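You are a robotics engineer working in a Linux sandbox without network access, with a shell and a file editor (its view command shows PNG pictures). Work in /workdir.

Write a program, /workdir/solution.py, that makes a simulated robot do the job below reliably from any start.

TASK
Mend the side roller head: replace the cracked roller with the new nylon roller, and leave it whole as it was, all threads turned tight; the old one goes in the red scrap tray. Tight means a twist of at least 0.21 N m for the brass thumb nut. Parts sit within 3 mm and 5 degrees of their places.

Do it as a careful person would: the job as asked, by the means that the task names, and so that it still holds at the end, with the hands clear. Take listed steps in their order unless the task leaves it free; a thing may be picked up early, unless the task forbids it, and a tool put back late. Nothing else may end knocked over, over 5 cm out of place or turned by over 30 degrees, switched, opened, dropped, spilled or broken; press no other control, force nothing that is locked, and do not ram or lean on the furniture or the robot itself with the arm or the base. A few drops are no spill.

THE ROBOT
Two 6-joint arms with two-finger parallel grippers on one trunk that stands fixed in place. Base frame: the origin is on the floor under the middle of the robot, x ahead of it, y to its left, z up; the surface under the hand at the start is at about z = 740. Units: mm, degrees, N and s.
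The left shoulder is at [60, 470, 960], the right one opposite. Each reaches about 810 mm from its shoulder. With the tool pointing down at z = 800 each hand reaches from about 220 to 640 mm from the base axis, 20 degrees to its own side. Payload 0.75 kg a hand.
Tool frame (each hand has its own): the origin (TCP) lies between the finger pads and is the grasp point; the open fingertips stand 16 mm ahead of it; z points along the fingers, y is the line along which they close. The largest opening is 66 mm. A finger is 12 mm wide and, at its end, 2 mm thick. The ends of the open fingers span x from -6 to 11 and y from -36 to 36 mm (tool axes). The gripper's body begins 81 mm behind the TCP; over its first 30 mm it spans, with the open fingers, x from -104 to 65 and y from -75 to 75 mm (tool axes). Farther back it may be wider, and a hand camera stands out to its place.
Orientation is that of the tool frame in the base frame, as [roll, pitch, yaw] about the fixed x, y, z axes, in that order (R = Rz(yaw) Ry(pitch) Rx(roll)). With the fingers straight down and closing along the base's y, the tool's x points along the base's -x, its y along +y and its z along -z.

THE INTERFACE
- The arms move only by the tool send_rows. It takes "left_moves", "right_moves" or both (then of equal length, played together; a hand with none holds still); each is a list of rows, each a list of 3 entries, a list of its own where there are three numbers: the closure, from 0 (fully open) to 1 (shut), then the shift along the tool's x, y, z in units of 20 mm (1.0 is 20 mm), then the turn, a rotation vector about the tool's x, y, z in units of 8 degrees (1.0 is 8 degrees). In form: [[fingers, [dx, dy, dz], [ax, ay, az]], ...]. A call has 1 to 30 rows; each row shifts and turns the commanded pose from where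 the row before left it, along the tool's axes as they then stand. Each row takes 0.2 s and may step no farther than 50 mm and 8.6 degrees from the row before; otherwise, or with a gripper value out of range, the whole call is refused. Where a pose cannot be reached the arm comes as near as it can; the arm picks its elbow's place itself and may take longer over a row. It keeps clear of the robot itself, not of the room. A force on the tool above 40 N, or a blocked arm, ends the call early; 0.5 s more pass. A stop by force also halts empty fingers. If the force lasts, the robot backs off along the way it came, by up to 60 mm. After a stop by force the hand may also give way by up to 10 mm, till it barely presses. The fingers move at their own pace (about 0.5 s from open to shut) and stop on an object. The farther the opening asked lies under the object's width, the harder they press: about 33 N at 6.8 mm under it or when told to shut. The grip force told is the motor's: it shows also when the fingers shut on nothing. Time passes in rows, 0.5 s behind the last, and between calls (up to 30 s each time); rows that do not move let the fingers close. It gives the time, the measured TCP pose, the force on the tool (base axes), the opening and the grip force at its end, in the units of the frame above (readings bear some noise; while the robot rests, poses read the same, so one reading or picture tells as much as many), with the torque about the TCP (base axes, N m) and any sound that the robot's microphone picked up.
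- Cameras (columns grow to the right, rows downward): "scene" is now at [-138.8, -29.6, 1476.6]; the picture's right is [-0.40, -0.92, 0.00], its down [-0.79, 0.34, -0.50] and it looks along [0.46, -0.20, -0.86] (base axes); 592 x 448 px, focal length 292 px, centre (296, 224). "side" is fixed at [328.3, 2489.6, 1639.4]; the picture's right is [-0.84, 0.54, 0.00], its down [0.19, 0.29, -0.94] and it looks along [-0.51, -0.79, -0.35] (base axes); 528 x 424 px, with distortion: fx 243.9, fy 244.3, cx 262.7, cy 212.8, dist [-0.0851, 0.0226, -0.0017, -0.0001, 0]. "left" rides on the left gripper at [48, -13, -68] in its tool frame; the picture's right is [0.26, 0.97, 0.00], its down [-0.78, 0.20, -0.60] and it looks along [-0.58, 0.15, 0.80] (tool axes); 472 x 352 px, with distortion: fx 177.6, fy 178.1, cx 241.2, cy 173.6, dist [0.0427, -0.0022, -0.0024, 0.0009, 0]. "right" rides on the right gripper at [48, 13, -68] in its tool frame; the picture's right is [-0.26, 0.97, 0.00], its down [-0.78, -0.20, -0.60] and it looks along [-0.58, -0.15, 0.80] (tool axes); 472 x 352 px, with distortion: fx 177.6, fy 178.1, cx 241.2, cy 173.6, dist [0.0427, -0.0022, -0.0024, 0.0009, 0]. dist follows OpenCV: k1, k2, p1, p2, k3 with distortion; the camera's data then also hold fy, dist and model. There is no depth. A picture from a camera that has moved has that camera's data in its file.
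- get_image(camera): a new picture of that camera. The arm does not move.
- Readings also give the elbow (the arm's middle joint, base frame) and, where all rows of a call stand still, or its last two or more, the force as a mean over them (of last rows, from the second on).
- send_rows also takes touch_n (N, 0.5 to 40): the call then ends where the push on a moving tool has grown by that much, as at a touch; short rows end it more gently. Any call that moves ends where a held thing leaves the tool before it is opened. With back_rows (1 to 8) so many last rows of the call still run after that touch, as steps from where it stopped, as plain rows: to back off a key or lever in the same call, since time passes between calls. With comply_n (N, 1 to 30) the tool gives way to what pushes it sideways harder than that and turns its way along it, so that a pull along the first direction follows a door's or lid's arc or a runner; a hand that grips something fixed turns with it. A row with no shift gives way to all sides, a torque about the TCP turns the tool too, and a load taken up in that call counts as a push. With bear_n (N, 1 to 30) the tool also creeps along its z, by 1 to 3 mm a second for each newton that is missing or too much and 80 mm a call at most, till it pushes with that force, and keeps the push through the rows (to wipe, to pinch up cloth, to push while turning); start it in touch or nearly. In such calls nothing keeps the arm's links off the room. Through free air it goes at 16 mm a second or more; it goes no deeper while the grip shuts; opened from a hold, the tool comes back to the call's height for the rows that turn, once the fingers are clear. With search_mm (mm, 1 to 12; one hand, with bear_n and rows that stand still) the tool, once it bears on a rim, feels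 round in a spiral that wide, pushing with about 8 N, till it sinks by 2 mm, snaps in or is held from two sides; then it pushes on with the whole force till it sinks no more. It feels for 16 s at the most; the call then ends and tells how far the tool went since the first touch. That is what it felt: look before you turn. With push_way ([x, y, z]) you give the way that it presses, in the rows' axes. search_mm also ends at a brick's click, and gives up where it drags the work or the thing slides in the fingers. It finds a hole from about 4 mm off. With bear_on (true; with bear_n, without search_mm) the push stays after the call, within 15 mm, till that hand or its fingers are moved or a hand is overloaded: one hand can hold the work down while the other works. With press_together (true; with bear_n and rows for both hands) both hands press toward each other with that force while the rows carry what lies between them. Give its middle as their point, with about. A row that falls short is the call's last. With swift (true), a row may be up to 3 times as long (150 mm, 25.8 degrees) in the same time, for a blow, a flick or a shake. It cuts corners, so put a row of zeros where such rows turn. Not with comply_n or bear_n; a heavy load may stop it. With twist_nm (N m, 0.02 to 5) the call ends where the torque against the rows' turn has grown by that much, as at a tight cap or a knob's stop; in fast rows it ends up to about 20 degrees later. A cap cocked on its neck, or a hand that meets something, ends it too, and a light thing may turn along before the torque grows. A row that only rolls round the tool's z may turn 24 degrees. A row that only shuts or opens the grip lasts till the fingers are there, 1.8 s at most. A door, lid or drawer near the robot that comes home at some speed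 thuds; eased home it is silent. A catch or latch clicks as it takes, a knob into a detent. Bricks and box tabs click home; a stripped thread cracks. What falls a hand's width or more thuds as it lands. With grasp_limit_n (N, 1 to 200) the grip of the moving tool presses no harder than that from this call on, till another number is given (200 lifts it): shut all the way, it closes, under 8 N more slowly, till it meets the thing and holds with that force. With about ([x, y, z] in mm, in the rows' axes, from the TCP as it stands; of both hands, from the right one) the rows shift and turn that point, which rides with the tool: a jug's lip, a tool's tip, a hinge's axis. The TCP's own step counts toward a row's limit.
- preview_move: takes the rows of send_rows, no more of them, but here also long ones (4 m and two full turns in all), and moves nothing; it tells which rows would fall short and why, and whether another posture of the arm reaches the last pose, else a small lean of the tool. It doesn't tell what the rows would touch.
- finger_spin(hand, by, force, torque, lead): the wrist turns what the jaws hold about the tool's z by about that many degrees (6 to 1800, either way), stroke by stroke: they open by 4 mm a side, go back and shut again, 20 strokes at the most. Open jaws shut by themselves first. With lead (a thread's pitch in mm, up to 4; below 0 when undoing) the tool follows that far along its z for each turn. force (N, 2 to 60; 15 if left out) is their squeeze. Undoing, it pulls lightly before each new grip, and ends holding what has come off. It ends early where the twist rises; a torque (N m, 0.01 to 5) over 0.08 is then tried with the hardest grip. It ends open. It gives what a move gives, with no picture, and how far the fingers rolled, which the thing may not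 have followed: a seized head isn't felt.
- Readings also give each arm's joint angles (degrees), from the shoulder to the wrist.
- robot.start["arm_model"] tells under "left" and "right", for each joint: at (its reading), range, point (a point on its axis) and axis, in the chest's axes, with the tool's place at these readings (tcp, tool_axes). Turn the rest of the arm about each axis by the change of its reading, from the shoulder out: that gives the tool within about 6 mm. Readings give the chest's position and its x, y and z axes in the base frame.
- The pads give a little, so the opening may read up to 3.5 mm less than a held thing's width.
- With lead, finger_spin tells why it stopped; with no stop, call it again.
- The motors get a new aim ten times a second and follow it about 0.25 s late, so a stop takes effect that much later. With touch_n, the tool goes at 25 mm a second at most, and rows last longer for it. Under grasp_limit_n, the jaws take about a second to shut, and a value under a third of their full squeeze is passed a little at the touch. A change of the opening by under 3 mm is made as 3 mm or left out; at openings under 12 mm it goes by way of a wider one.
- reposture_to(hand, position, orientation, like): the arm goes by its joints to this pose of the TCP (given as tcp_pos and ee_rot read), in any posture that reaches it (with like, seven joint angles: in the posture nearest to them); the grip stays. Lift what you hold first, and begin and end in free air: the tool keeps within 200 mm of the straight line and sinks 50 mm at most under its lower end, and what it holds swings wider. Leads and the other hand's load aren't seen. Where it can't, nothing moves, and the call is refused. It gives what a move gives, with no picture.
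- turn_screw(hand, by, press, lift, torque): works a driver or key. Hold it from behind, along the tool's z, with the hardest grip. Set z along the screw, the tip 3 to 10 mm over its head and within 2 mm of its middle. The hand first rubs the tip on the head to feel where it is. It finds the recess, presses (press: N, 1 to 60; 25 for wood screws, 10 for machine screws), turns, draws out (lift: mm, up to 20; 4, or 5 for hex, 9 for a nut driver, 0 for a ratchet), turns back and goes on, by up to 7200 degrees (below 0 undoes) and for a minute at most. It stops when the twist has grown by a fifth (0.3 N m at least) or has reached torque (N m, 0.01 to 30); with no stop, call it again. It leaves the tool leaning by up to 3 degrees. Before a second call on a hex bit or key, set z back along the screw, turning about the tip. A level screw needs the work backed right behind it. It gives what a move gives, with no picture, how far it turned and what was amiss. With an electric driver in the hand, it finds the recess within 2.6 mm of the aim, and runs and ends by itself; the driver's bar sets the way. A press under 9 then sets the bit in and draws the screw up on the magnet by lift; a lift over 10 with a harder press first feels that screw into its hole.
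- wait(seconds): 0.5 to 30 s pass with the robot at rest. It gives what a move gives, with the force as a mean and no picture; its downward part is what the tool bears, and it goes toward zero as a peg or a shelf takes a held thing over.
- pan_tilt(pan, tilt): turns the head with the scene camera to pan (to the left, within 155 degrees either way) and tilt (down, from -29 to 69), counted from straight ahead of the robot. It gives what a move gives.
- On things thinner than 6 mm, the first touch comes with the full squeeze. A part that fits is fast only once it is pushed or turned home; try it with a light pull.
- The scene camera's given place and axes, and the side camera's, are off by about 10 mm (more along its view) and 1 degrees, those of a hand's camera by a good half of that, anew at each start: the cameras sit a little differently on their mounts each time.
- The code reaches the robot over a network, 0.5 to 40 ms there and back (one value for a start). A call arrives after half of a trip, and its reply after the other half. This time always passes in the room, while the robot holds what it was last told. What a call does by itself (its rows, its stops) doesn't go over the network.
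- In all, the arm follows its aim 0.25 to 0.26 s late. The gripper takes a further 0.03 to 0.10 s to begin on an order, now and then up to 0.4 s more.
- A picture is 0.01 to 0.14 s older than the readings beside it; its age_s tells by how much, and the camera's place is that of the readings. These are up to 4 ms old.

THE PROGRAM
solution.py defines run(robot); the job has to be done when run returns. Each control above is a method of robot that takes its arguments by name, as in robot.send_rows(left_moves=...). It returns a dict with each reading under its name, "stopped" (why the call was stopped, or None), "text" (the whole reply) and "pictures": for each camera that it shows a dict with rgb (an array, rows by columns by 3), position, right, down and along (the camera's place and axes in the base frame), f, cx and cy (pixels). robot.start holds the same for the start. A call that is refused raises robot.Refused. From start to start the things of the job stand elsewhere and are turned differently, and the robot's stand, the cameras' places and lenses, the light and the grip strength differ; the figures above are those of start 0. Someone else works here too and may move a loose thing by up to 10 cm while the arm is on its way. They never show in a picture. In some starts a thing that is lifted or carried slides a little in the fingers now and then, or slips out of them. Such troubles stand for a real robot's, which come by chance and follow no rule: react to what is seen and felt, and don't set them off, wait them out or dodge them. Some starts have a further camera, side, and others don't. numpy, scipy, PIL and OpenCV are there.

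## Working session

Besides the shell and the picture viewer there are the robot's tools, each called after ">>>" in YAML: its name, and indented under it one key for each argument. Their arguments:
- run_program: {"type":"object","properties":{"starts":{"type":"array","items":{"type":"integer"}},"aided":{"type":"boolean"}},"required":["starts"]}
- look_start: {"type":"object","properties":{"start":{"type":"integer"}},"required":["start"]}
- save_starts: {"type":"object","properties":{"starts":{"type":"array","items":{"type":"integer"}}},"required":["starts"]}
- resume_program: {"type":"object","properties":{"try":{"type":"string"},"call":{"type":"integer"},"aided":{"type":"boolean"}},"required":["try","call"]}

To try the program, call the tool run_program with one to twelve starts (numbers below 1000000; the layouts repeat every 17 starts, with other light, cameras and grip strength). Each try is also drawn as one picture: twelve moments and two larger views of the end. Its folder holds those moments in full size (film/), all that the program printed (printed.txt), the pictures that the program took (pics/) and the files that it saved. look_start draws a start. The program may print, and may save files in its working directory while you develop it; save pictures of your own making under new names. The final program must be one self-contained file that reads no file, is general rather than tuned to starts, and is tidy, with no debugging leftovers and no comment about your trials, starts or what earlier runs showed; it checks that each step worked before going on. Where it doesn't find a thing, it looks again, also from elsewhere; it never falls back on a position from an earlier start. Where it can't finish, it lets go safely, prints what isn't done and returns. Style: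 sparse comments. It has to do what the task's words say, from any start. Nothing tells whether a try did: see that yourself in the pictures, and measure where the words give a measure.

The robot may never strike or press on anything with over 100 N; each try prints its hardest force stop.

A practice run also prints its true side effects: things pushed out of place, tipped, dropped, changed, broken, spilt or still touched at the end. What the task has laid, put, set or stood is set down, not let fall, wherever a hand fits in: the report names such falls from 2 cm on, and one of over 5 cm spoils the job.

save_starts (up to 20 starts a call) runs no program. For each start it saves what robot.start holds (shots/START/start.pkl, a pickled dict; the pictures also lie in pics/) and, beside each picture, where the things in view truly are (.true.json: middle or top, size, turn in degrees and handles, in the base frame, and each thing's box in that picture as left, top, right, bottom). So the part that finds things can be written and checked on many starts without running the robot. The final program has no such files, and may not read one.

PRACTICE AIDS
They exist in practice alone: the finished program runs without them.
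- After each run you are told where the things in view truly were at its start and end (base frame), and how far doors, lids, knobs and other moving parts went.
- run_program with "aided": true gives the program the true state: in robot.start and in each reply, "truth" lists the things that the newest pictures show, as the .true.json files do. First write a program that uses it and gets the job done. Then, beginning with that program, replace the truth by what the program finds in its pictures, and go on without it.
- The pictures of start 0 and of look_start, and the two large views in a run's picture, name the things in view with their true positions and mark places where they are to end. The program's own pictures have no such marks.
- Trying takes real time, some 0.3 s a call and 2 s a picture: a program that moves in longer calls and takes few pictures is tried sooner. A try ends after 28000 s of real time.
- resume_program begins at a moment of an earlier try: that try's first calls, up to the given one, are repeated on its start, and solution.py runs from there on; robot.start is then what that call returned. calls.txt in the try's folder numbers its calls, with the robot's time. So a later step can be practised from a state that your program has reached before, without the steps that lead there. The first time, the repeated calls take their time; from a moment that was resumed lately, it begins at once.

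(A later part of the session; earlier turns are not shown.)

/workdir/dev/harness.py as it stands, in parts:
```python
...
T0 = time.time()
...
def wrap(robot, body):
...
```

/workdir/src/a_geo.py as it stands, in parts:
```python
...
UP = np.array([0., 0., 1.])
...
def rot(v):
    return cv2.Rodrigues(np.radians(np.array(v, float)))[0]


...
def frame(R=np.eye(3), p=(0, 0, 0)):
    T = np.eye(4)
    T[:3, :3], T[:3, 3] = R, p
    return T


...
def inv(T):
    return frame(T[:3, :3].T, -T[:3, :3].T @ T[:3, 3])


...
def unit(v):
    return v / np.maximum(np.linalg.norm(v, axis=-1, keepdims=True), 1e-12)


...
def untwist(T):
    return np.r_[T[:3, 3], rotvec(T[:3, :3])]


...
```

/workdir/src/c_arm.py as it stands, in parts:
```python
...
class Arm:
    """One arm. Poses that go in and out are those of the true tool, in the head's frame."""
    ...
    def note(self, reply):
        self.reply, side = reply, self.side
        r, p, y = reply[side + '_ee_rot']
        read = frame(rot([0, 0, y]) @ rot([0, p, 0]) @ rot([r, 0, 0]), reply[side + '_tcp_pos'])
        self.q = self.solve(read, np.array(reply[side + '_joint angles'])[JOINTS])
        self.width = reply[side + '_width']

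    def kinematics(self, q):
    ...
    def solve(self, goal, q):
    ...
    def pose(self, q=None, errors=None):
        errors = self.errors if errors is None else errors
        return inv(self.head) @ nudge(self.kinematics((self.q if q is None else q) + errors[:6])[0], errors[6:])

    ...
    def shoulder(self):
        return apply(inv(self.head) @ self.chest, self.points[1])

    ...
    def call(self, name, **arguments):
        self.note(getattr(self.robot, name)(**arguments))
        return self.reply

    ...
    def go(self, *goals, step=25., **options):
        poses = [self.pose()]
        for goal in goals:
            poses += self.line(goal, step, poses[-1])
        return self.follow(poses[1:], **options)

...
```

```bash
cd /workdir; cat runs/006_start0/out.txt | cut -c1-420
```

```text
[2 t=4 r=2]   go [ 360. -150.  260.] err [-1.4  -1.4  -2.3  -0.29  0.3   0.12] F [2.8, 3.9, 1.3] 
[6 t=6 r=4] mount [ -5.38 -15.68 -19.37  -2.14  -2.42   3.62] 0.07766990291262135
[7 t=6 r=5] see  q 0.46 1173 x [-4.36 -2.19  4.77  1.1  -1.28 -2.55] sur 3.7
[8 t=6 r=5] see  q 0.47 1183 x [-4.26 -2.32  3.98  0.94 -1.07 -2.55] sur 3.4
[9 t=9 r=6]   go [  0. -85. 170.] err [ 1.7   0.3  -2.6  -0.07  0.07 -0.5 ] F [-3.9, -3.7, -0.2] 
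[10 t=9 r=7]   go [  0. -85. 170.] err [ 0.8   0.4  -3.1  -0.2   0.36  0.2 ] F [4.3, 4.4, -0.5] 
[11 t=10 r=7]   go [  0. -85. 170.] err [-0.9   0.7  -0.6  -0.13  0.29  0.3 ] F [4.7, 4.4, -0.9] 
[12 t=11 r=7]   go [  0. -85. 170.] err [-1.4  -0.1   0.6   0.14 -0.   -0.  ] F [5.4, 5.3, -1.0] 
[13 t=12 r=8]   go [  0. -85. 170.] err [-1.1  -0.8   1.3  -0.08 -0.21 -0.  ] F [-2.6, -3.1, -0.6] 
[14 t=12 r=8]   go [  0. -85. 170.] err [ 0.8   1.    3.9   0.13 -0.43 -0.  ] F [-4.8, -2.9, -1.6] 
[15 t=13 r=9]   go [  0. -85. 170.] err [-0.2  -0.6   0.8   0.15  0.28 -0.  ] F [-1.3, -1.6, 0.0] 
[16 t=13 r=10] see  q 0.2 877 x [-3.33 -7.55 -8.86 -1.2   0.97  0.75] sur 0.9
[17 t=16 r=11]   go [  0. -85. 150.] err [ 1.8  -0.3   1.7  -0.15 -0.24 -0.2 ] F [0.6, 1.1, 2.3] 
[18 t=16 r=11]   go [  0. -85. 150.] err [-1.2  -0.4  -1.6  -0.09  0.39  0.1 ] F [3.2, 3.2, -0.4] 
[19 t=17 r=12]   go [  0. -85. 150.] err [ 0.3   1.   -1.3   0.12 -0.07  0.2 ] F [0.8, -0.2, -1.7] 
[20 t=18 r=12]   go [  0. -85. 150.] err [ 0.5   0.8  -0.8   0.12 -0.07  0.2 ] F [2.3, 2.8, -1.3] 
[21 t=18 r=12] see  q 0.37 1024 x [14.82 -4.54  2.44 -0.3  -0.17 -3.47] sur 1.8
[22 t=22 r=14]   go [  0. -85. 150.] err [-0.1   0.5   1.5   0.22  0.04  0.2 ] F [4.9, 4.5, -0.1] 
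[23 t=22 r=15] see  q 0.2 638 x [-3.8  -1.12 -5.91 -0.75  0.38  0.11] sur 0.5
[24 t=25 r=16]   go [  0. -85. 150.] err [ 1.2  -0.5   3.1  -0.08 -0.21 -0.5 ] F [-2.5, -2.0, -0.4] 
[25 t=25 r=17]   go [  0. -85. 150.] err [ 1.3   0.8   1.2   0.34 -0.37 -0.2 ] F [0.1, -0.8, 2.0] 
[26 t=26 r=17]   go [  0. -85. 150.] err [-0.4  -0.4  -1.   -0.14  0.15  0.1 ] F [-0.7, -1.3, 0.2] 
[27 t=26 r=18] see  q 0.22 706 x [ 7.09 -8.06 -3.56 -0.72 -0.28 -0.92] sur 0.6
[29 t=28 r=19]   go [  0. -85. 135.] err [ 1.6   1.2   2.2   0.06 -0.36  0.1 ] F [1.6, 1.3, 1.0] 
[30 t=29 r=19]   go [  0. -85. 135.] err [-0.6  -0.5  -4.   -0.14  0.   -0.2 ] F [4.5, 3.6, 0.2] 
[31 t=30 r=19]   go [  0. -85. 135.] err [-1.3   0.5  -0.8   0.16  0.42 -0.3 ] F [-0.6, -0.2, -1.9] 
[32 t=30 r=20]   go [  0. -85. 135.] err [ 0.4   0.9   0.5   0.14 -0.    0.1 ] F [-0.8, -1.0, -2.4] 
[33 t=31 r=20]   go [  0. -85. 135.] err [-0.1  -0.7  -2.7  -0.07 -0.07  0.2 ] F [4.0, 4.1, -1.4] 
[34 t=32 r=21]   go [  0. -85. 135.] err [-0.5  -1.2  -2.2  -0.21  0.08  0.2 ] F [-0.3, -0.5, -2.2] 
[35 t=32 r=21]   go [  0. -85. 135.] err [-0.5  -0.5   0.1  -0.07  0.07 -0.  ] F [1.1, 1.7, -2.2] 
[36 t=33 r=22]   go [  0. -85. 135.] err [ 0.4  -0.1   1.3   0.07 -0.07 -0.1 ] F [-2.6, -2.2, -0.9] 
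[37 t=34 r=22]   go [  0. -85. 135.] err [ 0.5  -0.1   1.4   0.14 -0.15 -0.1 ] F [-0.4, -0.3, 0.8] 
[38 t=35 r=22]   go [  0. -85. 135.] err [ 0.4  -0.2   1.4   0.07 -0.07 -0.1 ] F [-2.9, -3.3, -1.2] 
[39 t=35 r=23]   go [  0. -85. 135.] err [-0.4  -0.7  -0.2  -0.2   0.22 -0.1 ] F [-0.3, 1.4, 0.7] 
[40 t=35 r=23] see  q 0.15 944 x [-3.55 -8.93 -9.26 -1.47  0.98  0.93] sur 0.9
[41 t=36 r=24]   go [  0. -85. 128.] err [ 0.6  -0.4   0.4  -0.28  0.01  0.1 ] F [0.4, -0.1, 1.2] 
[42 t=37 r=24]   go [  0. -85. 128.] err [-0.5  -0.5  -3.   -0.07  0.07 -0.  ] F [4.7, 4.6, -0.2] 
[43 t=38 r=25]   go [  0. -85. 128.] err [ 0.1  -0.   -0.4  -0.07  0.07  0.1 ] F [0.1, 0.3, -1.4] 
[44 t=38 r=25] see  q 0.15 770 x [ 4.53 -6.84  1.22 -1.27 -0.19 -0.98] sur 0.9
[44 t=38 r=25] checkpoint
[45 t=40 r=27] grip 28.8 12.2 [ 0.4  0.1  0.2 -0.   0.  -0. ]
[46 t=40 r=28] see  q 0.17 881 x [ 8.09 -6.79  1.08 -0.64 -1.55 -1.26] sur 1.3
[47 t=86 r=70] {'left_mean force': [-0.09, 0.04, 0.0], 'right_mean force': [0.35, -1.87, -0.85], 'fingers rolled': -151.0, 'strokes': 3} 42.2 [  9.1   -3.8   -9.4    1.8   -0.44 -23.59]
[47 t=86 r=70] time_s: 86.0
left_tcp_pos: [246.8, 331.5, 999.3]
left_ee_rot: [-179.5, 0.7, 143.9]
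left_ft_force: [0.5, -0.4, 0.0]
left_mean force: [-0.09, 0.04, 0.0]
left_moment: [-0.02, -0.02, -0.01]
left_width: 66.0
left_gripper_force: 0.1
left_joint angles: [36.1, -23.2, 0.0, 124.8, 0.5, 77.8, -0.1]
left_elbow:
[48 t=86 r=71] see  q 0.22 680 x [-3.71 -6.34 -4.68 -1.8  -0.43  0.19] sur 1.0
[48 t=86 r=71] [{'name': 'brass thumb nut', 'centre': [450.0, 65.0, 853.0], 'size': [30.0, 30.0, 16.0], 'yaw': -90.0, 'tilt': 0, 'foot_top_z': [845.0, 861.0]}, {'name': 'brass thumb nut', 'centre': [450.0, -105.0, 853.0], 'size': [30.0, 30.0, 16.0], 'yaw': 60.0, 'tilt': 0, 'foot_top_z': [845.0, 862.0]}]
[49 t=88 r=74] {'left_mean force': [0.25, 0.02, 0.0], 'right_mean force': [0.43, -1.71, -0.57], 'fingers rolled': 0.0, 'strokes': 0} 42.2 [  9.1   -3.8   -9.4    1.8   -0.44 -23.59]
[49 t=88 r=74] time_s: 88.2
left_tcp_pos: [246.8, 331.5, 999.3]
left_ee_rot: [-179.5, 0.7, 143.9]
left_ft_force: [-0.5, 0.0, 0.7]
left_mean force: [0.25, 0.02, 0.0]
left_moment: [-0.05, -0.01, 0.06]
left_width: 66.0
left_gripper_force: 0.1
left_joint angles: [36.1, -23.2, 0.0, 124.8, 0.5, 77.8, -0.1]
left_elbow: [
[50 t=88 r=75] see  q 0.18 682 x [-4.04 -5.71 -5.9  -1.37  0.09 -0.15] sur 0.7
[50 t=88 r=75] [{'name': 'brass thumb nut', 'centre': [450.0, 65.0, 853.0], 'size': [30.0, 30.0, 16.0], 'yaw': -90.0, 'tilt': 0, 'foot_top_z': [845.0, 861.0]}, {'name': 'brass thumb nut', 'centre': [450.0, -105.0, 853.0], 'size': [30.0, 30.0, 16.0], 'yaw': 60.0, 'tilt': 0, 'foot_top_z': [845.0, 862.0]}]
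[51 t=90 r=78] {'left_mean force': [-0.08, -0.26, -0.01], 'right_mean force': [0.49, -1.56, -0.23], 'fingers rolled': 0.0, 'strokes': 0} 42.2 [  9.1   -3.8   -9.4    1.8   -0.44 -23.59]
[51 t=90 r=78] time_s: 90.3
left_tcp_pos: [246.8, 331.5, 999.3]
left_ee_rot: [-179.5, 0.7, 143.9]
left_ft_force: [0.4, 0.0, -0.1]
left_mean force: [-0.08, -0.26, -0.01]
left_moment: [0.02, 0.0, 0.01]
left_width: 66.0
left_gripper_force: 0.1
left_joint angles: [36.1, -23.2, 0.0, 124.8, 0.5, 77.8, -0.1]
left_elbow: 
[52 t=90 r=78] see  q 0.18 678 x [-3.27 -4.11 -3.73 -0.93  0.21  0.08] sur 0.4
[52 t=90 r=78] [{'name': 'brass thumb nut', 'centre': [450.0, 65.0, 853.0], 'size': [30.0, 30.0, 16.0], 'yaw': -90.0, 'tilt': 0, 'foot_top_z': [845.0, 861.0]}, {'name': 'brass thumb nut', 'centre': [450.0, -105.0, 853.0], 'size': [30.0, 30.0, 16.0], 'yaw': 60.0, 'tilt': 0, 'foot_top_z': [845.0, 862.0]}]
[53 t=92 r=82] {'left_mean force': [-0.05, -0.36, -0.02], 'right_mean force': [0.68, -1.86, 0.01], 'fingers rolled': 0.0, 'strokes': 0} 42.2 [  9.1   -3.8   -9.4    1.8   -0.44 -23.59]
[53 t=92 r=82] time_s: 92.5
left_tcp_pos: [246.8, 331.5, 999.3]
left_ee_rot: [-179.5, 0.7, 143.9]
left_ft_force: [0.8, -0.5, -0.1]
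left_mean force: [-0.05, -0.36, -0.02]
left_moment: [0.0, -0.03, 0.01]
left_width: 66.0
left_gripper_force: 0.1
left_joint angles: [36.1, -23.2, 0.0, 124.8, 0.5, 77.8, -0.1]
left_elbow
[54 t=92 r=82] see  q 0.19 680 x [-3.6  -6.22 -5.39 -1.56 -0.37 -0.12] sur 1.0
[54 t=92 r=82] [{'name': 'brass thumb nut', 'centre': [450.0, 65.0, 853.0], 'size': [30.0, 30.0, 16.0], 'yaw': -90.0, 'tilt': 0, 'foot_top_z': [845.0, 861.0]}, {'name': 'brass thumb nut', 'centre': [450.0, -105.0, 853.0], 'size': [30.0, 30.0, 16.0], 'yaw': 60.0, 'tilt': 0, 'foot_top_z': [845.0, 862.0]}]
```

```bash
cd /workdir; cat > tmp/j2.py <<'E'
import sys,pickle,types
exec(''.join(open('src/'+f).read() for f in('a_geo.py','b_see.py','c_arm.py')))
np.set_printoptions(precision=2,suppress=True,linewidth=200,sign=' ',floatmode='fixed')
L=pickle.load(open(sys.argv[1]+'/log.pkl','rb')); h=sys.argv[2]
a=Arm(types.SimpleNamespace(start=L[0][2]),h); C=a.kinematics(a.q)[0]; qc=a.q
for i,(n,k,r) in enumerate(L[1:],1):
    if n=='get_image': continue
    if n=='send_rows' and h+'_moves' in k:
        for g,d,an in k[h+'_moves']: C=C@frame(rot(np.array(an)*8),np.array(d)*20)
    q0,qc0=a.q,qc; a.note(r); qc=a.solve(C,a.q); J=a.kinematics(a.q)[1]
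    F=np.array(r.get(h+'_mean force',r[h+'_ft_force'])); tau=np.degrees(J[:3].T@F)/1000+J[3:].T@r[h+'_moment']
    s=[0,1,2,4]
    print(i,'dqc',(qc-qc0)[s],'dq',(a.q-q0)[s],'lag',(qc-a.q)[s],'tau',-tau[1:3])
E
python3 tmp/j2.py runs/006_start0 right | sed -n 2,36p
```

```text
2 dqc [ 17.76  -4.65   9.84 -15.20] dq [ 17.71  -4.02   9.80 -15.17] lag [ 0.06 -0.65  0.08 -0.05] tau [ 0.32  1.55]
3 dqc [-0.00  0.00 -0.00  0.00] dq [-0.03 -0.06  0.05 -0.09] lag [ 0.09 -0.59  0.03  0.04] tau [-0.05  0.86]
5 dqc [-0.00  0.00 -0.00  0.00] dq [ 0.00 -0.03  0.04 -0.01] lag [ 0.09 -0.56 -0.01  0.05] tau [-0.09  0.80]
9 dqc [ -9.17  31.60 -33.79  11.31] dq [ -9.15  30.57 -32.74  10.91] lag [ 0.07  0.47 -1.06  0.45] tau [-0.33 -1.30]
10 dqc [ 0.21 -1.95  1.60 -0.21] dq [ 0.04  0.14 -0.15  0.31] lag [ 0.24 -1.62  0.69 -0.06] tau [ 0.14  1.43]
11 dqc [ 0.06 -0.68  0.63 -0.35] dq [ 0.15 -0.44  0.32  0.03] lag [ 0.16 -1.86  1.00 -0.44] tau [-0.11  1.34]
12 dqc [-0.12 -0.24  0.32 -0.38] dq [-0.03 -0.62  0.89 -0.67] lag [ 0.06 -1.48  0.43 -0.15] tau [-0.25  1.46]
13 dqc [-0.06  1.39 -1.08  0.44] dq [ 0.04 -0.09  0.03  0.06] lag [-0.03  0.01 -0.68  0.22] tau [-0.44 -1.08]
14 dqc [-0.09  0.47 -0.60  0.22] dq [ 0.00  0.30 -1.04  0.44] lag [-0.13  0.18 -0.23  0.01] tau [-1.04 -1.72]
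15 dqc [-0.09  0.17  1.10 -0.22] dq [-0.24  0.09  0.44 -0.03] lag [ 0.02  0.26  0.44 -0.18] tau [-0.04 -0.44]
17 dqc [ 0.19  0.95  2.30 -3.41] dq [ 0.10  1.05  1.80 -3.05] lag [ 0.11  0.16  0.94 -0.54] tau [ 1.24  0.91]
18 dqc [ 0.04 -1.41  0.58 -0.37] dq [ 0.04 -0.03  0.70 -0.25] lag [ 0.12 -1.22  0.81 -0.66] tau [ 0.13  1.08]
19 dqc [ 0.02 -0.11 -1.07 -0.12] dq [ 0.06  0.07 -0.19 -0.36] lag [ 0.08 -1.40 -0.07 -0.41] tau [-0.88 -0.39]
20 dqc [-0.12 -0.16  0.64  0.26] dq [-0.03 -0.02 -0.06  0.08] lag [-0.01 -1.54  0.63 -0.24] tau [-0.41  0.58]
22 dqc [-0.07 -0.05 -0.02  0.28] dq [-0.06 -0.26  0.02  0.25] lag [-0.02 -1.34  0.59 -0.21] tau [ 0.32  1.61]
24 dqc [ 0.13  1.49 -0.60 -0.06] dq [-0.02  0.02 -0.36  0.38] lag [ 0.13  0.13  0.34 -0.64] tau [-0.46 -0.97]
25 dqc [ 0.05  0.11  0.79 -0.41] dq [ 0.02 -0.02  0.40 -0.79] lag [ 0.16  0.26  0.73 -0.27] tau [ 1.03  0.46]
26 dqc [ 0.03  0.12  0.02  0.52] dq [ 0.03  0.20  0.07  0.43] lag [ 0.17  0.18  0.68 -0.18] tau [ 0.10 -0.21]
28 dqc [-0.00  0.00 -0.00  0.00] dq [ 0.04  0.17  0.01  0.52] lag [ 0.12  0.01  0.68 -0.70] tau [-0.37 -0.98]
29 dqc [-0.16  0.67  1.40 -3.00] dq [ 0.01  0.64  0.82 -2.66] lag [-0.04  0.03  1.26 -1.04] tau [ 0.64  0.78]
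30 dqc [-0.06 -1.28  0.64 -0.23] dq [-0.01  0.04  1.15 -0.79] lag [-0.09 -1.28  0.75 -0.48] tau [ 0.58  1.59]
31 dqc [-0.05 -0.15 -1.08  0.57] dq [-0.06 -0.07 -0.50  0.67] lag [-0.08 -1.37  0.18 -0.58] tau [-1.01 -0.65]
32 dqc [ 0.12 -0.07 -0.03 -0.26] dq [ 0.02  0.04 -0.32 -0.01] lag [ 0.02 -1.47  0.47 -0.83] tau [-1.39 -1.04]
33 dqc [-0.05 -0.09  1.07 -0.07] dq [-0.01 -0.07  0.77 -0.59] lag [-0.02 -1.48  0.78 -0.31] tau [-0.22  1.19]
34 dqc [ 0.05 -0.04 -1.08  0.50] dq [-0.01 -0.01 -0.07  0.29] lag [ 0.04 -1.51 -0.23 -0.10] tau [-1.15 -0.72]
35 dqc [ 0.02 -0.02 -0.41  0.22] dq [ 0.02 -0.10 -0.26  0.27] lag [ 0.04 -1.42 -0.38 -0.14] tau [-1.03 -0.13]
36 dqc [ 0.01  1.16 -0.15 -0.16] dq [-0.03 -0.01 -0.21  0.02] lag [ 0.08 -0.24 -0.32 -0.32] tau [-0.85 -1.27]
37 dqc [ 0.04  0.25  0.87 -0.07] dq [-0.01 -0.07  0.11 -0.14] lag [ 0.13  0.07  0.44 -0.25] tau [ 0.32  0.04]
38 dqc [ 0.04  0.17 -0.53  0.16] dq [-0.00  0.05 -0.09  0.14] lag [ 0.18  0.20 -0.00 -0.23] tau [-0.92 -1.44]
39 dqc [ 0.05  0.13  0.61 -0.16] dq [ 0.02  0.20 -0.05  0.25] lag [ 0.20  0.12  0.66 -0.64] tau [ 0.37  0.34]
41 dqc [ 0.02  0.50  0.64 -1.27] dq [ 0.03  0.51  0.32 -0.93] lag [ 0.20  0.12  0.99 -0.98] tau [ 0.60  0.35]
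42 dqc [-0.00 -1.43  0.46 -0.45] dq [-0.00 -0.07  0.80 -0.83] lag [ 0.20 -1.24  0.64 -0.60] tau [ 0.46  1.72]
43 dqc [ 0.00 -0.12 -1.08  0.56] dq [-0.00  0.02 -0.55  0.53] lag [ 0.20 -1.38  0.11 -0.58] tau [-0.61 -0.22]
45 dqc [-0.00  0.00 -0.00  0.00] dq [-0.01 -0.05 -0.03 -0.02] lag [ 0.22 -1.33  0.13 -0.55] tau [-0.29 -0.01]
47 dqc [ 0.00  0.00 -0.00  0.00] dq [-1.20  0.12  1.70 -3.52] lag [ 1.42 -1.45 -1.56  2.97] tau [-0.46 -0.43]
```

```bash
cd /workdir && cat > dev/e2.py <<'E'


def stance(arm,p,lean=0,yaw=0):
    u=unit((np.array(p)-arm.shoulder())*[1,1,0]); R=np.column_stack([-u,np.cross(UP,u),-UP])
    return frame(rot([0,0,yaw])@rot(-lean*R[:,1])@R,p)
def body(robot):
    np.set_printoptions(sign=' ',floatmode='fixed')
    R,L=Arm(robot,'right'),Arm(robot,'left')
    L.go(stance(L,[250,330,260])); R.go(stance(R,[420,-120,220])); R.call('wait',seconds=10)
    qc=R.q.copy(); q0=R.q.copy()
    def step(d):
        nonlocal qc
        x=untwist(inv(R.kinematics(qc)[0])@R.kinematics(qc+d)[0]); qc=qc+d
        R.call('send_rows',right_moves=[[0,(x[:3]/20).tolist(),(x[3:]/8).tolist()]]); a=R.q-q0
        R.call('send_rows',right_moves=[[0,[0,0,0],[0,0,0]]]*4)
        J=R.kinematics(R.q)[1]; r=R.reply; tau=np.degrees(J[:3].T@np.array(r['right_mean force']))/1000+J[3:].T@r['right_moment']
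        print((qc-q0)[:5],a[:5],(R.q-q0)[:5],-tau[1:3])
    for j,s in((4,.25),(2,.3),(1,.4),(0,.1),(3,.25)):
        print('joint',j)
        for k in [1]*4+[-1]*8+[1]*4: step(np.eye(6)[j]*s*k)
def run(robot): wrap(robot,body)
E
cat src/a_geo.py src/b_see.py src/c_arm.py dev/harness.py dev/e2.py > solution.py
```

```text
(no output)
```

>>> run_program:
  starts: [0]
  aided: true

```text
start 0: the program ran to its end; ended at 179 s after 163 calls; force stops 0; side effects: none; picture: runs/007_start0/film.png
truly, at the start (base frame, mm): nylon roller middle [450.0, 65.0, 784.0], turned -90.0 degrees; steel roller middle [450.0, 65.0, 818.0], turned -90.0 degrees; nylon roller middle [344.0, 52.0, 760.0], turned 110.0 degrees; steel roller middle [450.0, -20.0, 818.0], turned -90.0 degrees; nylon roller middle [450.0, -105.0, 784.0], turned -90.0 degrees; steel roller middle [450.0, -105.0, 818.0], turned -90.0 degrees; tie bar middle [450.0, -20.0, 839.0], turned -90.0 degrees; brass thumb nut middle [450.0, 65.0, 853.0], turned -90.0 degrees; brass thumb nut middle [450.0, -105.0, 853.0], turned -90.0 degrees; cracked roller middle [450.0, -20.0, 784.0], turned -90.0 degrees; former scrap top [465.0, -295.0, 744.0], turned -90.0 degrees; red scrap tray middle [465.0, -295.0, 755.0], turned -90.0 degrees; roller leaflet middle [774.0, -105.0, 873.0], turned -80.0 degrees
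truly, at the end (base frame, mm): nylon roller middle [450.0, 65.0, 784.0], turned -90.0 degrees; steel roller middle [450.0, 65.0, 818.0], turned -90.0 degrees; nylon roller middle [344.0, 52.0, 760.0], turned 110.0 degrees; steel roller middle [450.0, -20.0, 818.0], turned -90.0 degrees; nylon roller middle [450.0, -105.0, 784.0], turned -90.0 degrees; steel roller middle [450.0, -105.0, 818.0], turned -90.0 degrees; tie bar middle [450.0, -20.0, 839.0], turned -90.0 degrees; brass thumb nut middle [450.0, 65.0, 853.0], turned -90.0 degrees; brass thumb nut middle [450.0, -105.0, 853.0], turned -90.0 degrees; cracked roller middle [450.0, -20.0, 784.0], turned -90.0 degrees; former scrap top [465.0, -295.0, 744.0], turned -90.0 degrees; red scrap tray middle [465.0, -295.0, 755.0], turned -90.0 degrees; hose spigot middle [433.0, 386.0, 765.0], turned -90.0 degrees; drain plug middle [443.0, 458.0, 765.0], turned -90.0 degrees; black thumb nut middle [510.0, 386.0, 756.0], turned 90.0 degrees; roller leaflet middle [774.0, -105.0, 873.0], turned -80.0 degrees
```

```bash
cd /workdir; cat runs/007_start0/out.txt | cut -c1-420
```

```text
joint 4
[ 0.00  0.00  0.00  0.00  0.25] [ 0.00  0.00  0.00  0.00  0.00] [-0.00  0.00  0.03 -0.00 -0.04] [ 0.19 -0.07]
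[ 0.00  0.00  0.00  0.00  0.50] [ 0.01 -0.03  0.12  0.00  0.10] [ 0.03  0.04  0.05  0.00  0.31] [-0.37 -1.11]
[ 0.00  0.00  0.00  0.00  0.75] [ 0.03  0.04  0.05  0.00  0.31] [-0.02  0.06  0.02  0.10  0.32] [-0.07 -0.62]
[ 0.00  0.00  0.00  0.00  1.00] [-0.02  0.20 -0.05  0.10  0.84] [-0.02  0.20 -0.05  0.10  0.84] [-0.40 -1.33]
[ 0.00  0.00  0.00  0.00  0.75] [-0.02  0.25 -0.17  0.10  0.62] [-0.01  0.27 -0.18  0.10  0.61] [ 0.20  0.11]
[ 0.00  0.00  0.00  0.00  0.50] [-0.01  0.27 -0.17  0.10  0.59] [-0.02  0.29 -0.18  0.10  0.59] [ 0.20  0.06]
[ 0.00  0.00  0.00  0.00  0.25] [-0.02  0.23 -0.06  0.10  0.13] [-0.02  0.23 -0.05  0.10  0.11] [ 0.06  0.03]
[ 0.00  0.00  0.00  0.00  0.00] [-0.02  0.25 -0.07  0.10  0.12] [-0.02  0.27 -0.10  0.10  0.14] [-0.19 -0.84]
[ 0.00  0.00  0.00  0.00 -0.25] [-0.03  0.30 -0.16  0.10 -0.04] [-0.03  0.25 -0.10  0.10 -0.15] [-0.33 -0.97]
[ 0.00  0.00  0.00  0.00 -0.50] [-0.03  0.36 -0.24  0.10 -0.32] [-0.02  0.37 -0.27  0.10 -0.31] [-0.02 -0.34]
[ 0.00  0.00  0.00  0.00 -0.75] [-0.04  0.26 -0.06  0.10 -0.70] [-0.04  0.30 -0.12  0.10 -0.68] [-0.19 -0.72]
[ 0.00  0.00  0.00  0.00 -1.00] [-0.03  0.36 -0.25  0.10 -0.82] [-0.02  0.33 -0.19  0.10 -0.94] [-0.20 -0.68]
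[ 0.00  0.00  0.00  0.00 -0.75] [ 0.00  0.31 -0.18  0.10 -1.13] [-0.01  0.30 -0.11  0.10 -1.20] [ 0.40  0.78]
[ 0.00  0.00  0.00  0.00 -0.50] [-0.03  0.30 -0.09 -0.10 -0.81] [-0.04  0.37 -0.20 -0.10 -0.67] [-0.30 -0.55]
[ 0.00  0.00  0.00  0.00 -0.25] [-0.03  0.35 -0.17 -0.10 -0.68] [-0.03  0.32 -0.10 -0.10 -0.72] [ 0.33  0.55]
[ 0.00  0.00  0.00  0.00  0.00] [-0.03  0.37 -0.13 -0.10 -0.04] [-0.04  0.39 -0.17 -0.10 -0.02] [-0.19 -0.79]
joint 2
[ 0.00  0.00  0.30  0.00  0.00] [-0.03  0.39 -0.17 -0.10 -0.11] [-0.03  0.33  0.03 -0.10 -0.27] [ 0.66  0.86]
[ 0.00  0.00  0.60  0.00  0.00] [-0.02  0.45  0.65 -0.10 -0.69] [-0.02  0.42  0.73 -0.10 -0.75] [ 0.55  1.09]
[ 0.00  0.00  0.90  0.00  0.00] [-0.04  0.37  0.81  0.20 -0.67] [-0.04  0.42  0.76  0.20 -0.58] [ 0.31  0.76]
[ 0.00  0.00  1.20  0.00  0.00] [-0.07  0.43  0.95 -0.00 -0.38] [-0.07  0.46  0.99 -0.00 -0.34] [ 0.38  0.73]
[ 0.00  0.00  0.90  0.00  0.00] [-0.03  0.34  1.05 -0.00 -0.19] [-0.03  0.36  1.02 -0.00 -0.28] [ 0.07  0.03]
[ 0.00  0.00  0.60  0.00  0.00] [-0.04  0.40  0.81 -0.00 -0.21] [-0.04  0.44  0.65 -0.00 -0.09] [-0.68 -1.42]
[ 0.00  0.00  0.30  0.00  0.00] [-0.04  0.39  0.70 -0.00 -0.19] [-0.06  0.43  0.33 -0.00  0.03] [-0.46 -1.16]
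[ 0.00  0.00  0.00  0.00  0.00] [-0.03  0.40  0.39  0.10 -0.19] [-0.03  0.38  0.36  0.10 -0.24] [-0.64 -1.12]
[ 0.00  0.00 -0.30  0.00  0.00] [-0.03  0.41 -0.28  0.10 -0.02] [-0.02  0.45 -0.40  0.10  0.05] [-0.70 -1.42]
[ 0.00  0.00 -0.60  0.00  0.00] [-0.03  0.42 -0.38  0.10 -0.04] [-0.00  0.46 -0.52  0.10  0.06] [-0.63 -1.29]
[ 0.00  0.00 -0.90  0.00  0.00] [ 0.01  0.45 -0.61 -0.00 -0.44] [ 0.01  0.45 -0.61 -0.00 -0.44] [ 0.06  0.38]
[ 0.00  0.00 -1.20  0.00  0.00] [-0.03  0.44 -1.02 -0.00 -0.13] [-0.03  0.49 -1.15 -0.00 -0.04] [-0.72 -1.33]
[ 0.00  0.00 -0.90  0.00  0.00] [-0.03  0.47 -1.14 -0.00 -0.13] [-0.03  0.47 -1.12 -0.00 -0.15] [ 0.17  0.32]
[ 0.00  0.00 -0.60  0.00  0.00] [-0.03  0.46 -0.75 -0.00 -0.31] [-0.03  0.43 -0.66 -0.00 -0.36] [ 0.41  0.97]
[ 0.00  0.00 -0.30  0.00  0.00] [ 0.04  0.40 -0.22 -0.10 -0.58] [ 0.04  0.37 -0.13 -0.10 -0.64] [ 0.46  1.05]
[ 0.00  0.00  0.00  0.00  0.00] [-0.00  0.50 -0.35  0.20 -0.35] [-0.00  0.44 -0.19  0.20 -0.45] [ 0.33  0.86]
joint 1
[ 0.00  0.40  0.00  0.00  0.00] [-0.04  0.45 -0.15 -0.00 -0.40] [-0.01  0.44 -0.09 -0.10 -0.45] [ 0.15 -0.16]
[ 0.00  0.80  0.00  0.00  0.00] [-0.02  0.74 -0.12 -0.00 -0.42] [-0.02  0.75 -0.09 -0.00 -0.46] [-0.04 -0.49]
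[ 0.00  1.20  0.00  0.00  0.00] [-0.01  1.23 -0.09 -0.00 -0.33] [ 0.00  1.29 -0.06 -0.00 -0.34] [-0.23 -0.96]
[ 0.00  1.60  0.00  0.00  0.00] [-0.03  1.78 -0.19  0.10 -0.19] [-0.04  1.80 -0.21  0.10 -0.20] [-0.11 -0.77]
[ 0.00  1.20  0.00  0.00  0.00] [-0.05  1.86 -0.25  0.10 -0.00] [-0.04  1.87 -0.28  0.10  0.01] [-0.01 -0.25]
[ 0.00  0.80  0.00  0.00  0.00] [-0.01  1.82 -0.23 -0.00 -0.09] [-0.01  1.78 -0.19 -0.00 -0.29] [ 0.40  1.31]
[ 0.00  0.40  0.00  0.00  0.00] [-0.03  1.83 -0.27 -0.00  0.04] [-0.02  1.80 -0.30 -0.00  0.09] [-0.64 -0.49]
[ 0.00  0.00  0.00  0.00  0.00] [-0.01  1.70 -0.28 -0.10 -0.02] [ 0.00  1.68 -0.30 -0.10  0.02] [-0.01  1.13]
[ 0.00 -0.40  0.00  0.00  0.00] [ 0.03  1.23 -0.19 -0.10 -0.14] [ 0.03  1.13 -0.13 -0.10 -0.21] [-0.07  1.22]
[ 0.00 -0.80  0.00  0.00  0.00] [ 0.03  0.83 -0.18 -0.10 -0.16] [ 0.03  0.83 -0.22 -0.10 -0.10] [-0.17  0.86]
[ 0.00 -1.20  0.00  0.00  0.00] [ 0.01  0.51 -0.16 -0.10 -0.14] [ 0.01  0.50 -0.23 -0.10 -0.07] [-0.39  0.39]
[ 0.00 -1.60  0.00  0.00  0.00] [-0.01  0.34 -0.33 -0.10 -0.02] [ 0.01  0.04 -0.17 -0.10 -0.18] [-0.30  0.64]
[ 0.00 -1.20  0.00  0.00  0.00] [-0.02  0.00 -0.16  0.10 -0.34] [-0.01 -0.02 -0.16  0.10 -0.32] [-0.17  0.35]
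[ 0.00 -0.80  0.00  0.00  0.00] [-0.01 -0.02 -0.18  0.10 -0.30] [-0.01 -0.02 -0.20  0.10 -0.28] [-0.17 -0.04]
[ 0.00 -0.40  0.00  0.00  0.00] [-0.02 -0.04 -0.17  0.10 -0.30] [-0.03 -0.02 -0.21  0.10 -0.27] [-0.25 -0.64]
[ 0.00  0.00  0.00  0.00  0.00] [-0.04  0.16 -0.19 -0.10 -0.07] [ 0.00  0.16 -0.19 -0.20 -0.07] [-0.10 -0.78]
joint 0
[ 0.10  0.00  0.00  0.00  0.00] [ 0.01  0.18 -0.20 -0.20 -0.08] [ 0.01  0.18 -0.20 -0.20 -0.08] [-0.18 -0.69]
[ 0.20  0.00  0.00  0.00  0.00] [ 0.14  0.17 -0.20 -0.20 -0.08] [ 0.15  0.19 -0.21 -0.20 -0.08] [ 0.18 -0.24]
[ 0.30  0.00  0.00  0.00  0.00] [ 0.27  0.33 -0.40 -0.20  0.07] [ 0.27  0.33 -0.38 -0.20  0.05] [ 0.20 -0.26]
[ 0.40  0.00  0.00  0.00  0.00] [ 0.25  0.36 -0.44 -0.00  0.07] [ 0.24  0.30 -0.30 -0.00 -0.11] [ 0.19  0.11]
[ 0.30  0.00  0.00  0.00  0.00] [ 0.25  0.28 -0.25 -0.00 -0.13] [ 0.25  0.37 -0.36 -0.00 -0.01] [ 0.36  0.32]
[ 0.20  0.00  0.00  0.00  0.00] [ 0.26  0.36 -0.30 -0.00 -0.06] [ 0.26  0.36 -0.30 -0.00 -0.06] [ 0.08 -0.21]
[ 0.10  0.00  0.00  0.00  0.00] [ 0.25  0.34 -0.26 -0.00 -0.09] [ 0.25  0.35 -0.24 -0.00 -0.11] [ 0.36  0.32]
[ 0.00  0.00  0.00  0.00  0.00] [ 0.15  0.30 -0.16 -0.00 -0.14] [ 0.13  0.30 -0.14 -0.00 -0.16] [ 0.22  0.07]
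[-0.10  0.00  0.00  0.00  0.00] [ 0.11  0.31 -0.13 -0.10 -0.17] [ 0.12  0.34 -0.16 -0.10 -0.19] [ 0.12 -0.14]
[-0.20  0.00  0.00  0.00  0.00] [ 0.04  0.34 -0.16 -0.10 -0.19] [-0.01  0.37 -0.25 -0.10 -0.13] [ 0.00 -0.35]
[-0.30  0.00  0.00  0.00  0.00] [-0.09  0.38 -0.25 -0.10 -0.13] [-0.05  0.40 -0.33 -0.10  0.03] [-0.10 -0.32]
[-0.40  0.00  0.00  0.00  0.00] [-0.17  0.43 -0.32 -0.10 -0.01] [-0.18  0.43 -0.32 -0.10 -0.01] [-0.07 -0.37]
[-0.30  0.00  0.00  0.00  0.00] [-0.18  0.43 -0.32 -0.10 -0.01] [-0.20  0.43 -0.32 -0.10 -0.01] [-0.18 -0.31]
[-0.20  0.00  0.00  0.00  0.00] [-0.20  0.43 -0.32 -0.10 -0.01] [-0.19  0.42 -0.27 -0.10 -0.05] [ 0.20  0.26]
[-0.10  0.00  0.00  0.00  0.00] [-0.19  0.42 -0.27 -0.10 -0.05] [-0.19  0.42 -0.23 -0.10 -0.09] [ 0.19  0.24]
[ 0.00  0.00  0.00  0.00  0.00] [-0.07  0.44 -0.26 -0.10 -0.08] [-0.07  0.44 -0.24 -0.10 -0.10] [ 0.15 -0.09]
joint 3
[ 0.00  0.00  0.00  0.25  0.00] [-0.07  0.47 -0.29  0.30 -0.08] [-0.05  0.47 -0.27  0.30 -0.10] [ 0.13  0.22]
[ 0.00  0.00  0.00  0.50  0.00] [-0.05  0.46 -0.23  0.30 -0.22] [-0.04  0.44 -0.17  0.30 -0.27] [ 0.35  0.73]
[ 0.00  0.00  0.00  0.75  0.00] [-0.08  0.45 -0.16  0.40 -0.29] [-0.06  0.48 -0.16  0.80 -0.42] [ 0.36  0.72]
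[ 0.00  0.00  0.00  1.00  0.00] [-0.05  0.46 -0.13  0.80 -0.44] [-0.05  0.46 -0.13  0.80 -0.44] [ 0.03 -0.03]
[ 0.00  0.00  0.00  0.75  0.00] [-0.05  0.46 -0.13  0.80 -0.44] [-0.04  0.45 -0.10  0.80 -0.45] [ 0.00 -0.03]
[ 0.00  0.00  0.00  0.50  0.00] [-0.04  0.50 -0.18  0.80 -0.32] [-0.04  0.50 -0.18  0.80 -0.32] [ 0.06  0.02]
[ 0.00  0.00  0.00  0.25  0.00] [-0.07  0.41 -0.09  0.40 -0.33] [-0.03  0.42 -0.07  0.30 -0.35] [ 0.22  0.32]
[ 0.00  0.00  0.00  0.00  0.00] [-0.03  0.41 -0.09  0.30 -0.33] [-0.04  0.43 -0.11  0.30 -0.32] [-0.26 -0.53]
[ 0.00  0.00  0.00 -0.25  0.00] [-0.03  0.44 -0.08 -0.20 -0.37] [-0.04  0.43 -0.05 -0.20 -0.38] [ 0.17  0.27]
[ 0.00  0.00  0.00 -0.50  0.00] [-0.03  0.41 -0.01 -0.20 -0.41] [-0.04  0.40  0.04 -0.20 -0.44] [ 0.32  0.68]
[ 0.00  0.00  0.00 -0.75  0.00] [-0.09  0.37  0.08 -0.60 -0.46] [-0.05  0.37  0.10 -0.70 -0.48] [ 0.23  0.28]
[ 0.00  0.00  0.00 -1.00  0.00] [-0.05  0.37  0.09 -0.70 -0.46] [-0.06  0.39  0.06 -0.70 -0.44] [-0.27 -0.59]
[ 0.00  0.00  0.00 -0.75  0.00] [-0.06  0.39  0.04 -0.70 -0.43] [-0.06  0.39  0.04 -0.70 -0.43] [-0.09 -0.18]
[ 0.00  0.00  0.00 -0.50  0.00] [-0.06  0.39  0.04 -0.70 -0.43] [-0.06  0.39  0.06 -0.70 -0.45] [-0.00  0.05]
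[ 0.00  0.00  0.00 -0.25  0.00] [-0.07  0.47 -0.45 -0.40  0.28] [-0.07  0.44 -0.41 -0.40  0.17] [-0.45 -1.43]
[ 0.00  0.00  0.00  0.00  0.00] [-0.05  0.51 -0.57 -0.00  0.26] [-0.05  0.45 -0.45 -0.00  0.10] [ 0.11 -0.32]
```

```bash
cd /workdir && cat > dev/e2.py <<'E'


def stance(arm,p,lean=0,yaw=0):
    u=unit((np.array(p)-arm.shoulder())*[1,1,0]); R=np.column_stack([-u,np.cross(UP,u),-UP])
    return frame(rot([0,0,yaw])@rot(-lean*R[:,1])@R,p)
def body(robot):
    np.set_printoptions(sign=' ',floatmode='fixed')
    R,L=Arm(robot,'right'),Arm(robot,'left')
    L.go(stance(L,[250,330,260])); R.go(stance(R,[420,-120,220])); R.call('wait',seconds=20)
    q0=R.q.copy(); T0=R.pose()
    def show(tag):
        J=R.kinematics(R.q)[1]; r=R.reply; tau=np.degrees(J[:3].T@np.array(r.get('right_mean force',r['right_ft_force'])))/1000+J[3:].T@r['right_moment']
        print(tag,(R.q-q0)[:5],untwist(inv(T0)@R.pose())[:3],-tau[1:3])
    Z=[0,[0,0,0],[0,0,0]]
    for i in range(8): R.call('send_rows',right_moves=[Z]*5); show('still')
    for i in range(5): R.call('wait',seconds=1); show('wait')
    for i in range(10): R.call('send_rows',right_moves=[[0,[0,0,.001],[0,0,0]]]+[Z]*4); show('tiny')
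    for i in range(8): R.call('send_rows',right_moves=[[0,[0,.025*(-1)**i,0],[0,0,0]]]+[Z]*4); show('y.5')
    for i in range(8): R.call('send_rows',right_moves=[[0,[0,.1*(-1)**i,0],[0,0,0]]]+[Z]*4); show('y2')
    for i in range(12): R.call('send_rows',right_moves=[[0,[0,0,.1],[0,0,0]]]+[Z]*2); show('z2')
    for i in range(8): R.call('send_rows',right_moves=[[0,[0,0,.025],[0,0,0]]]*10+[Z]*2); show('z5slow')
    for i in range(6): R.call('send_rows',right_moves=[[0,[0,0,.1],[0,0,0]]]*3+[Z]*2,touch_n=5); show('z6touch')
def run(robot): wrap(robot,body)
E
cat src/a_geo.py src/b_see.py src/c_arm.py dev/harness.py dev/e2.py > solution.py
```

```text
(no output)
```

>>> run_program:
  starts: [0]
  aided: true

```text
start 0: the program ran to its end; ended at 130 s after 68 calls; force stops 0; side effects: none; picture: runs/008_start0/film.png
truly, at the start (base frame, mm): nylon roller middle [450.0, 65.0, 784.0], turned -90.0 degrees; steel roller middle [450.0, 65.0, 818.0], turned -90.0 degrees; nylon roller middle [344.0, 52.0, 760.0], turned 110.0 degrees; steel roller middle [450.0, -20.0, 818.0], turned -90.0 degrees; nylon roller middle [450.0, -105.0, 784.0], turned -90.0 degrees; steel roller middle [450.0, -105.0, 818.0], turned -90.0 degrees; tie bar middle [450.0, -20.0, 839.0], turned -90.0 degrees; brass thumb nut middle [450.0, 65.0, 853.0], turned -90.0 degrees; brass thumb nut middle [450.0, -105.0, 853.0], turned -90.0 degrees; cracked roller middle [450.0, -20.0, 784.0], turned -90.0 degrees; former scrap top [465.0, -295.0, 744.0], turned -90.0 degrees; red scrap tray middle [465.0, -295.0, 755.0], turned -90.0 degrees; roller leaflet middle [774.0, -105.0, 873.0], turned -80.0 degrees
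truly, at the end (base frame, mm): nylon roller middle [450.0, 65.0, 784.0], turned -90.0 degrees; steel roller middle [450.0, 65.0, 818.0], turned -90.0 degrees; nylon roller middle [344.0, 52.0, 760.0], turned 110.0 degrees; steel roller middle [450.0, -20.0, 818.0], turned -90.0 degrees; nylon roller middle [450.0, -105.0, 784.0], turned -90.0 degrees; steel roller middle [450.0, -105.0, 818.0], turned -90.0 degrees; tie bar middle [450.0, -20.0, 839.0], turned -90.0 degrees; brass thumb nut middle [450.0, 65.0, 853.0], turned -90.0 degrees; brass thumb nut middle [450.0, -105.0, 853.0], turned -90.0 degrees; cracked roller middle [450.0, -20.0, 784.0], turned -90.0 degrees; former scrap top [465.0, -295.0, 744.0], turned -90.0 degrees; red scrap tray middle [465.0, -295.0, 755.0], turned -90.0 degrees; hose spigot middle [433.0, 386.0, 765.0], turned -90.0 degrees; drain plug middle [443.0, 458.0, 765.0], turned -90.0 degrees; roller leaflet middle [774.0, -105.0, 873.0], turned -80.0 degrees; black thumb nut middle [510.0, 386.0, 756.0], turned 90.0 degrees
```

```bash
cd /workdir; cat runs/008_start0/out.txt | cut -c1-420
```

```text
still [ 0.00  0.03 -0.06  0.00  0.02] [-0.14  0.00 -0.00] [ 0.02 -0.37]
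still [ 0.00  0.04 -0.04  0.00  0.00] [-0.14  0.00  0.10] [-0.01 -0.41]
still [ 0.00  0.04 -0.02  0.00 -0.01] [-0.14  0.00  0.20] [ 0.13 -0.27]
still [ 0.01  0.06 -0.04  0.00 -0.02] [-0.21  0.07  0.30] [-0.03 -0.31]
still [ 0.01  0.14 -0.16  0.00  0.12] [-0.21  0.07  0.40] [ 0.12 -0.24]
still [ 0.00  0.16 -0.19  0.00  0.13] [-0.28  0.01  0.40] [-0.00 -0.34]
still [ 0.00  0.16 -0.17  0.00  0.11] [-0.28  0.01  0.50] [ 0.03 -0.21]
still [-0.01  0.11 -0.06  0.00  0.04] [-0.07 -0.07  0.70] [-0.00 -0.23]
wait [-0.01  0.12 -0.04  0.00  0.03] [-0.07 -0.07  0.80] [ 0.04 -0.21]
wait [ 0.00  0.13 -0.07  0.00  0.04] [-0.14  0.00  0.80] [ 0.11 -0.15]
wait [ 0.00  0.13 -0.05  0.00  0.02] [-0.14  0.00  0.90] [-0.03 -0.20]
wait [ 0.00  0.14 -0.04  0.00  0.00] [-0.15  0.01  1.00] [ 0.16 -0.05]
wait [ 0.00  0.14 -0.04  0.00  0.00] [-0.14  0.01  1.00] [-0.05 -0.31]
tiny [ 0.00  0.14 -0.04  0.00  0.00] [-0.14  0.01  1.00] [-0.16 -0.51]
tiny [-0.01  0.15 -0.07  0.00  0.01] [-0.22 -0.06  1.00] [-0.27 -0.49]
tiny [ 0.00  0.17 -0.09  0.00  0.02] [-0.29  0.01  1.00] [-0.13 -0.37]
tiny [ 0.00  0.17 -0.09  0.00  0.02] [-0.29  0.01  1.00] [-0.06 -0.28]
tiny [ 0.00  0.17 -0.09  0.00  0.02] [-0.29  0.01  1.00] [ 0.09 -0.21]
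tiny [ 0.00  0.17 -0.09  0.00  0.02] [-0.29  0.01  1.00] [ 0.07 -0.15]
tiny [-0.01  0.19 -0.12  0.00  0.04] [-0.36 -0.06  1.00] [-0.23 -0.42]
tiny [-0.01  0.19 -0.11  0.00  0.02] [-0.36 -0.06  1.10] [-0.06 -0.18]
tiny [-0.01  0.19 -0.11  0.00  0.02] [-0.36 -0.06  1.10] [-0.02 -0.23]
tiny [-0.01  0.19 -0.11  0.00  0.02] [-0.36 -0.06  1.10] [ 0.05 -0.16]
y.5 [ 0.00  0.20 -0.13  0.00  0.03] [-0.43  0.01  1.10] [-0.18 -0.65]
y.5 [ 0.00  0.23 -0.20  0.00  0.07] [-0.57  0.01  1.00] [-0.25 -0.84]
y.5 [-0.01  0.25 -0.23  0.00  0.08] [-0.64 -0.06  1.00] [-0.22 -0.79]
y.5 [-0.01  0.28 -0.29  0.00  0.10] [-0.78 -0.06  1.00] [-0.13 -0.64]
y.5 [ 0.02  0.29 -0.36  0.00  0.17] [-0.85  0.15  0.70] [-0.20 -0.60]
y.5 [ 0.02  0.29 -0.36  0.00  0.17] [-0.85  0.15  0.70] [-0.03 -0.26]
y.5 [ 0.01  0.31 -0.37  0.00  0.16] [-0.92  0.08  0.80] [ 0.19 -0.07]
y.5 [ 0.01  0.31 -0.36  0.00  0.14] [-0.92  0.09  0.90] [ 0.07 -0.14]
y2 [ 0.02  0.33 -0.37  0.00  0.14] [-0.99  0.16  1.00] [-0.14 -0.58]
y2 [ 0.02  0.33 -0.39  0.00  0.16] [-0.99  0.16  0.90] [-0.15 -0.44]
y2 [ 0.05  0.33 -0.37  0.00  0.14] [-0.99  0.44  1.00] [ 0.24  0.28]
y2 [ 0.05  0.33 -0.37  0.00  0.14] [-0.99  0.44  1.00] [-0.08 -0.34]
y2 [ 0.08  0.34 -0.34  0.00  0.10] [-0.99  0.72  1.19] [ 0.32  0.45]
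y2 [ 0.08  0.42 -0.47  0.00  0.26] [-0.99  0.72  1.19] [-0.14 -0.35]
y2 [ 0.09  0.42 -0.49  0.00  0.18] [-1.34  0.80  1.09] [-0.16 -0.71]
y2 [ 0.09  0.42 -0.49  0.00  0.18] [-1.34  0.80  1.09] [-0.09 -0.30]
z2 [ 0.08  0.42 -0.46  0.00  0.04] [-1.69  0.73  1.29] [ 0.35  0.37]
z2 [ 0.07  0.47 -0.19  0.00 -0.37] [-2.05  0.67  3.09] [ 0.40  0.62]
z2 [ 0.08  0.41 -0.01 -0.00 -0.71] [-2.48  0.68  3.59] [ 0.66  0.75]
z2 [ 0.08  0.45  0.32 -0.00 -1.07] [-2.42  0.76  5.59] [ 0.63  0.68]
z2 [ 0.07  0.53  0.66 -0.00 -1.39] [-2.14  0.62  8.09] [ 0.49  0.55]
z2 [ 0.08  0.50  0.86 -0.00 -1.86] [-2.99  0.77  8.89] [ 0.56  0.43]
z2 [ 0.05  0.59  0.86 -0.00 -1.96] [-3.28  0.50  9.69] [ 0.78  0.63]
z2 [ 0.06  0.61  1.47 -0.00 -2.58] [-2.94  0.58 12.99] [ 0.52  0.59]
z2 [ 0.05  0.72  1.49 -0.00 -2.71] [-3.30  0.51 14.09] [ 0.63  0.53]
z2 [ 0.07  0.77  1.99 -0.00 -3.16] [-2.74  0.66 17.09] [ 0.68  0.64]
z2 [ 0.05  0.76  2.24 -0.00 -3.50] [-2.89  0.52 18.29] [ 0.72  0.65]
z2 [ 0.04  0.90  2.36 -0.00 -3.76] [-3.25  0.46 20.19] [ 0.78  0.66]
z5slow [ 0.05  0.92  3.66 -0.00 -4.88] [-1.50  0.54 27.09] [ 0.44  0.36]
z5slow [ 0.04  0.95  4.27 -0.00 -5.72] [-1.73  0.48 30.49] [ 0.73  0.58]
z5slow [ 0.05  1.47  4.48 -0.00 -6.35] [-2.67  0.58 36.09] [ 0.46  0.30]
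z5slow [ 0.05  1.62  5.08 -0.01 -7.20] [-2.82  0.60 40.49] [ 0.65  0.60]
z5slow [ 0.03  1.94  5.52 -0.01 -7.96] [-3.20  0.41 45.59] [ 0.51  0.37]
z5slow [ 0.03  2.06  6.24 -0.01 -8.80] [-2.65  0.42 50.29] [ 0.67  0.58]
z5slow [ 0.01  2.43  6.54 -0.01 -9.47] [-3.23  0.30 55.09] [ 0.63  0.47]
z5slow [  0.00   2.76   7.04  -0.01 -10.19] [-3.04  0.25 60.49] [ 0.78  0.76]
z6touch [  0.05   2.83   7.85  -0.01 -11.28] [-2.77  0.68 65.19] [ 0.66  0.62]
z6touch [  0.03   3.45   8.37  -0.01 -12.12] [-2.37  0.56 73.29] [ 0.54  0.24]
z6touch [  0.04   3.85   8.63  -0.01 -12.98] [-3.52  0.60 78.09] [ 0.65  0.63]
z6touch [  0.00   4.12   9.38  -0.01 -14.00] [-2.84  0.33 84.19] [ 0.64  0.57]
z6touch [ -0.01   4.50   9.93  -0.01 -15.03] [-3.00  0.21 90.29] [ 0.74  0.59]
z6touch [ -0.01   4.97  10.21  -0.01 -15.68] [-3.02  0.23 95.79] [ 0.38  0.44]
```

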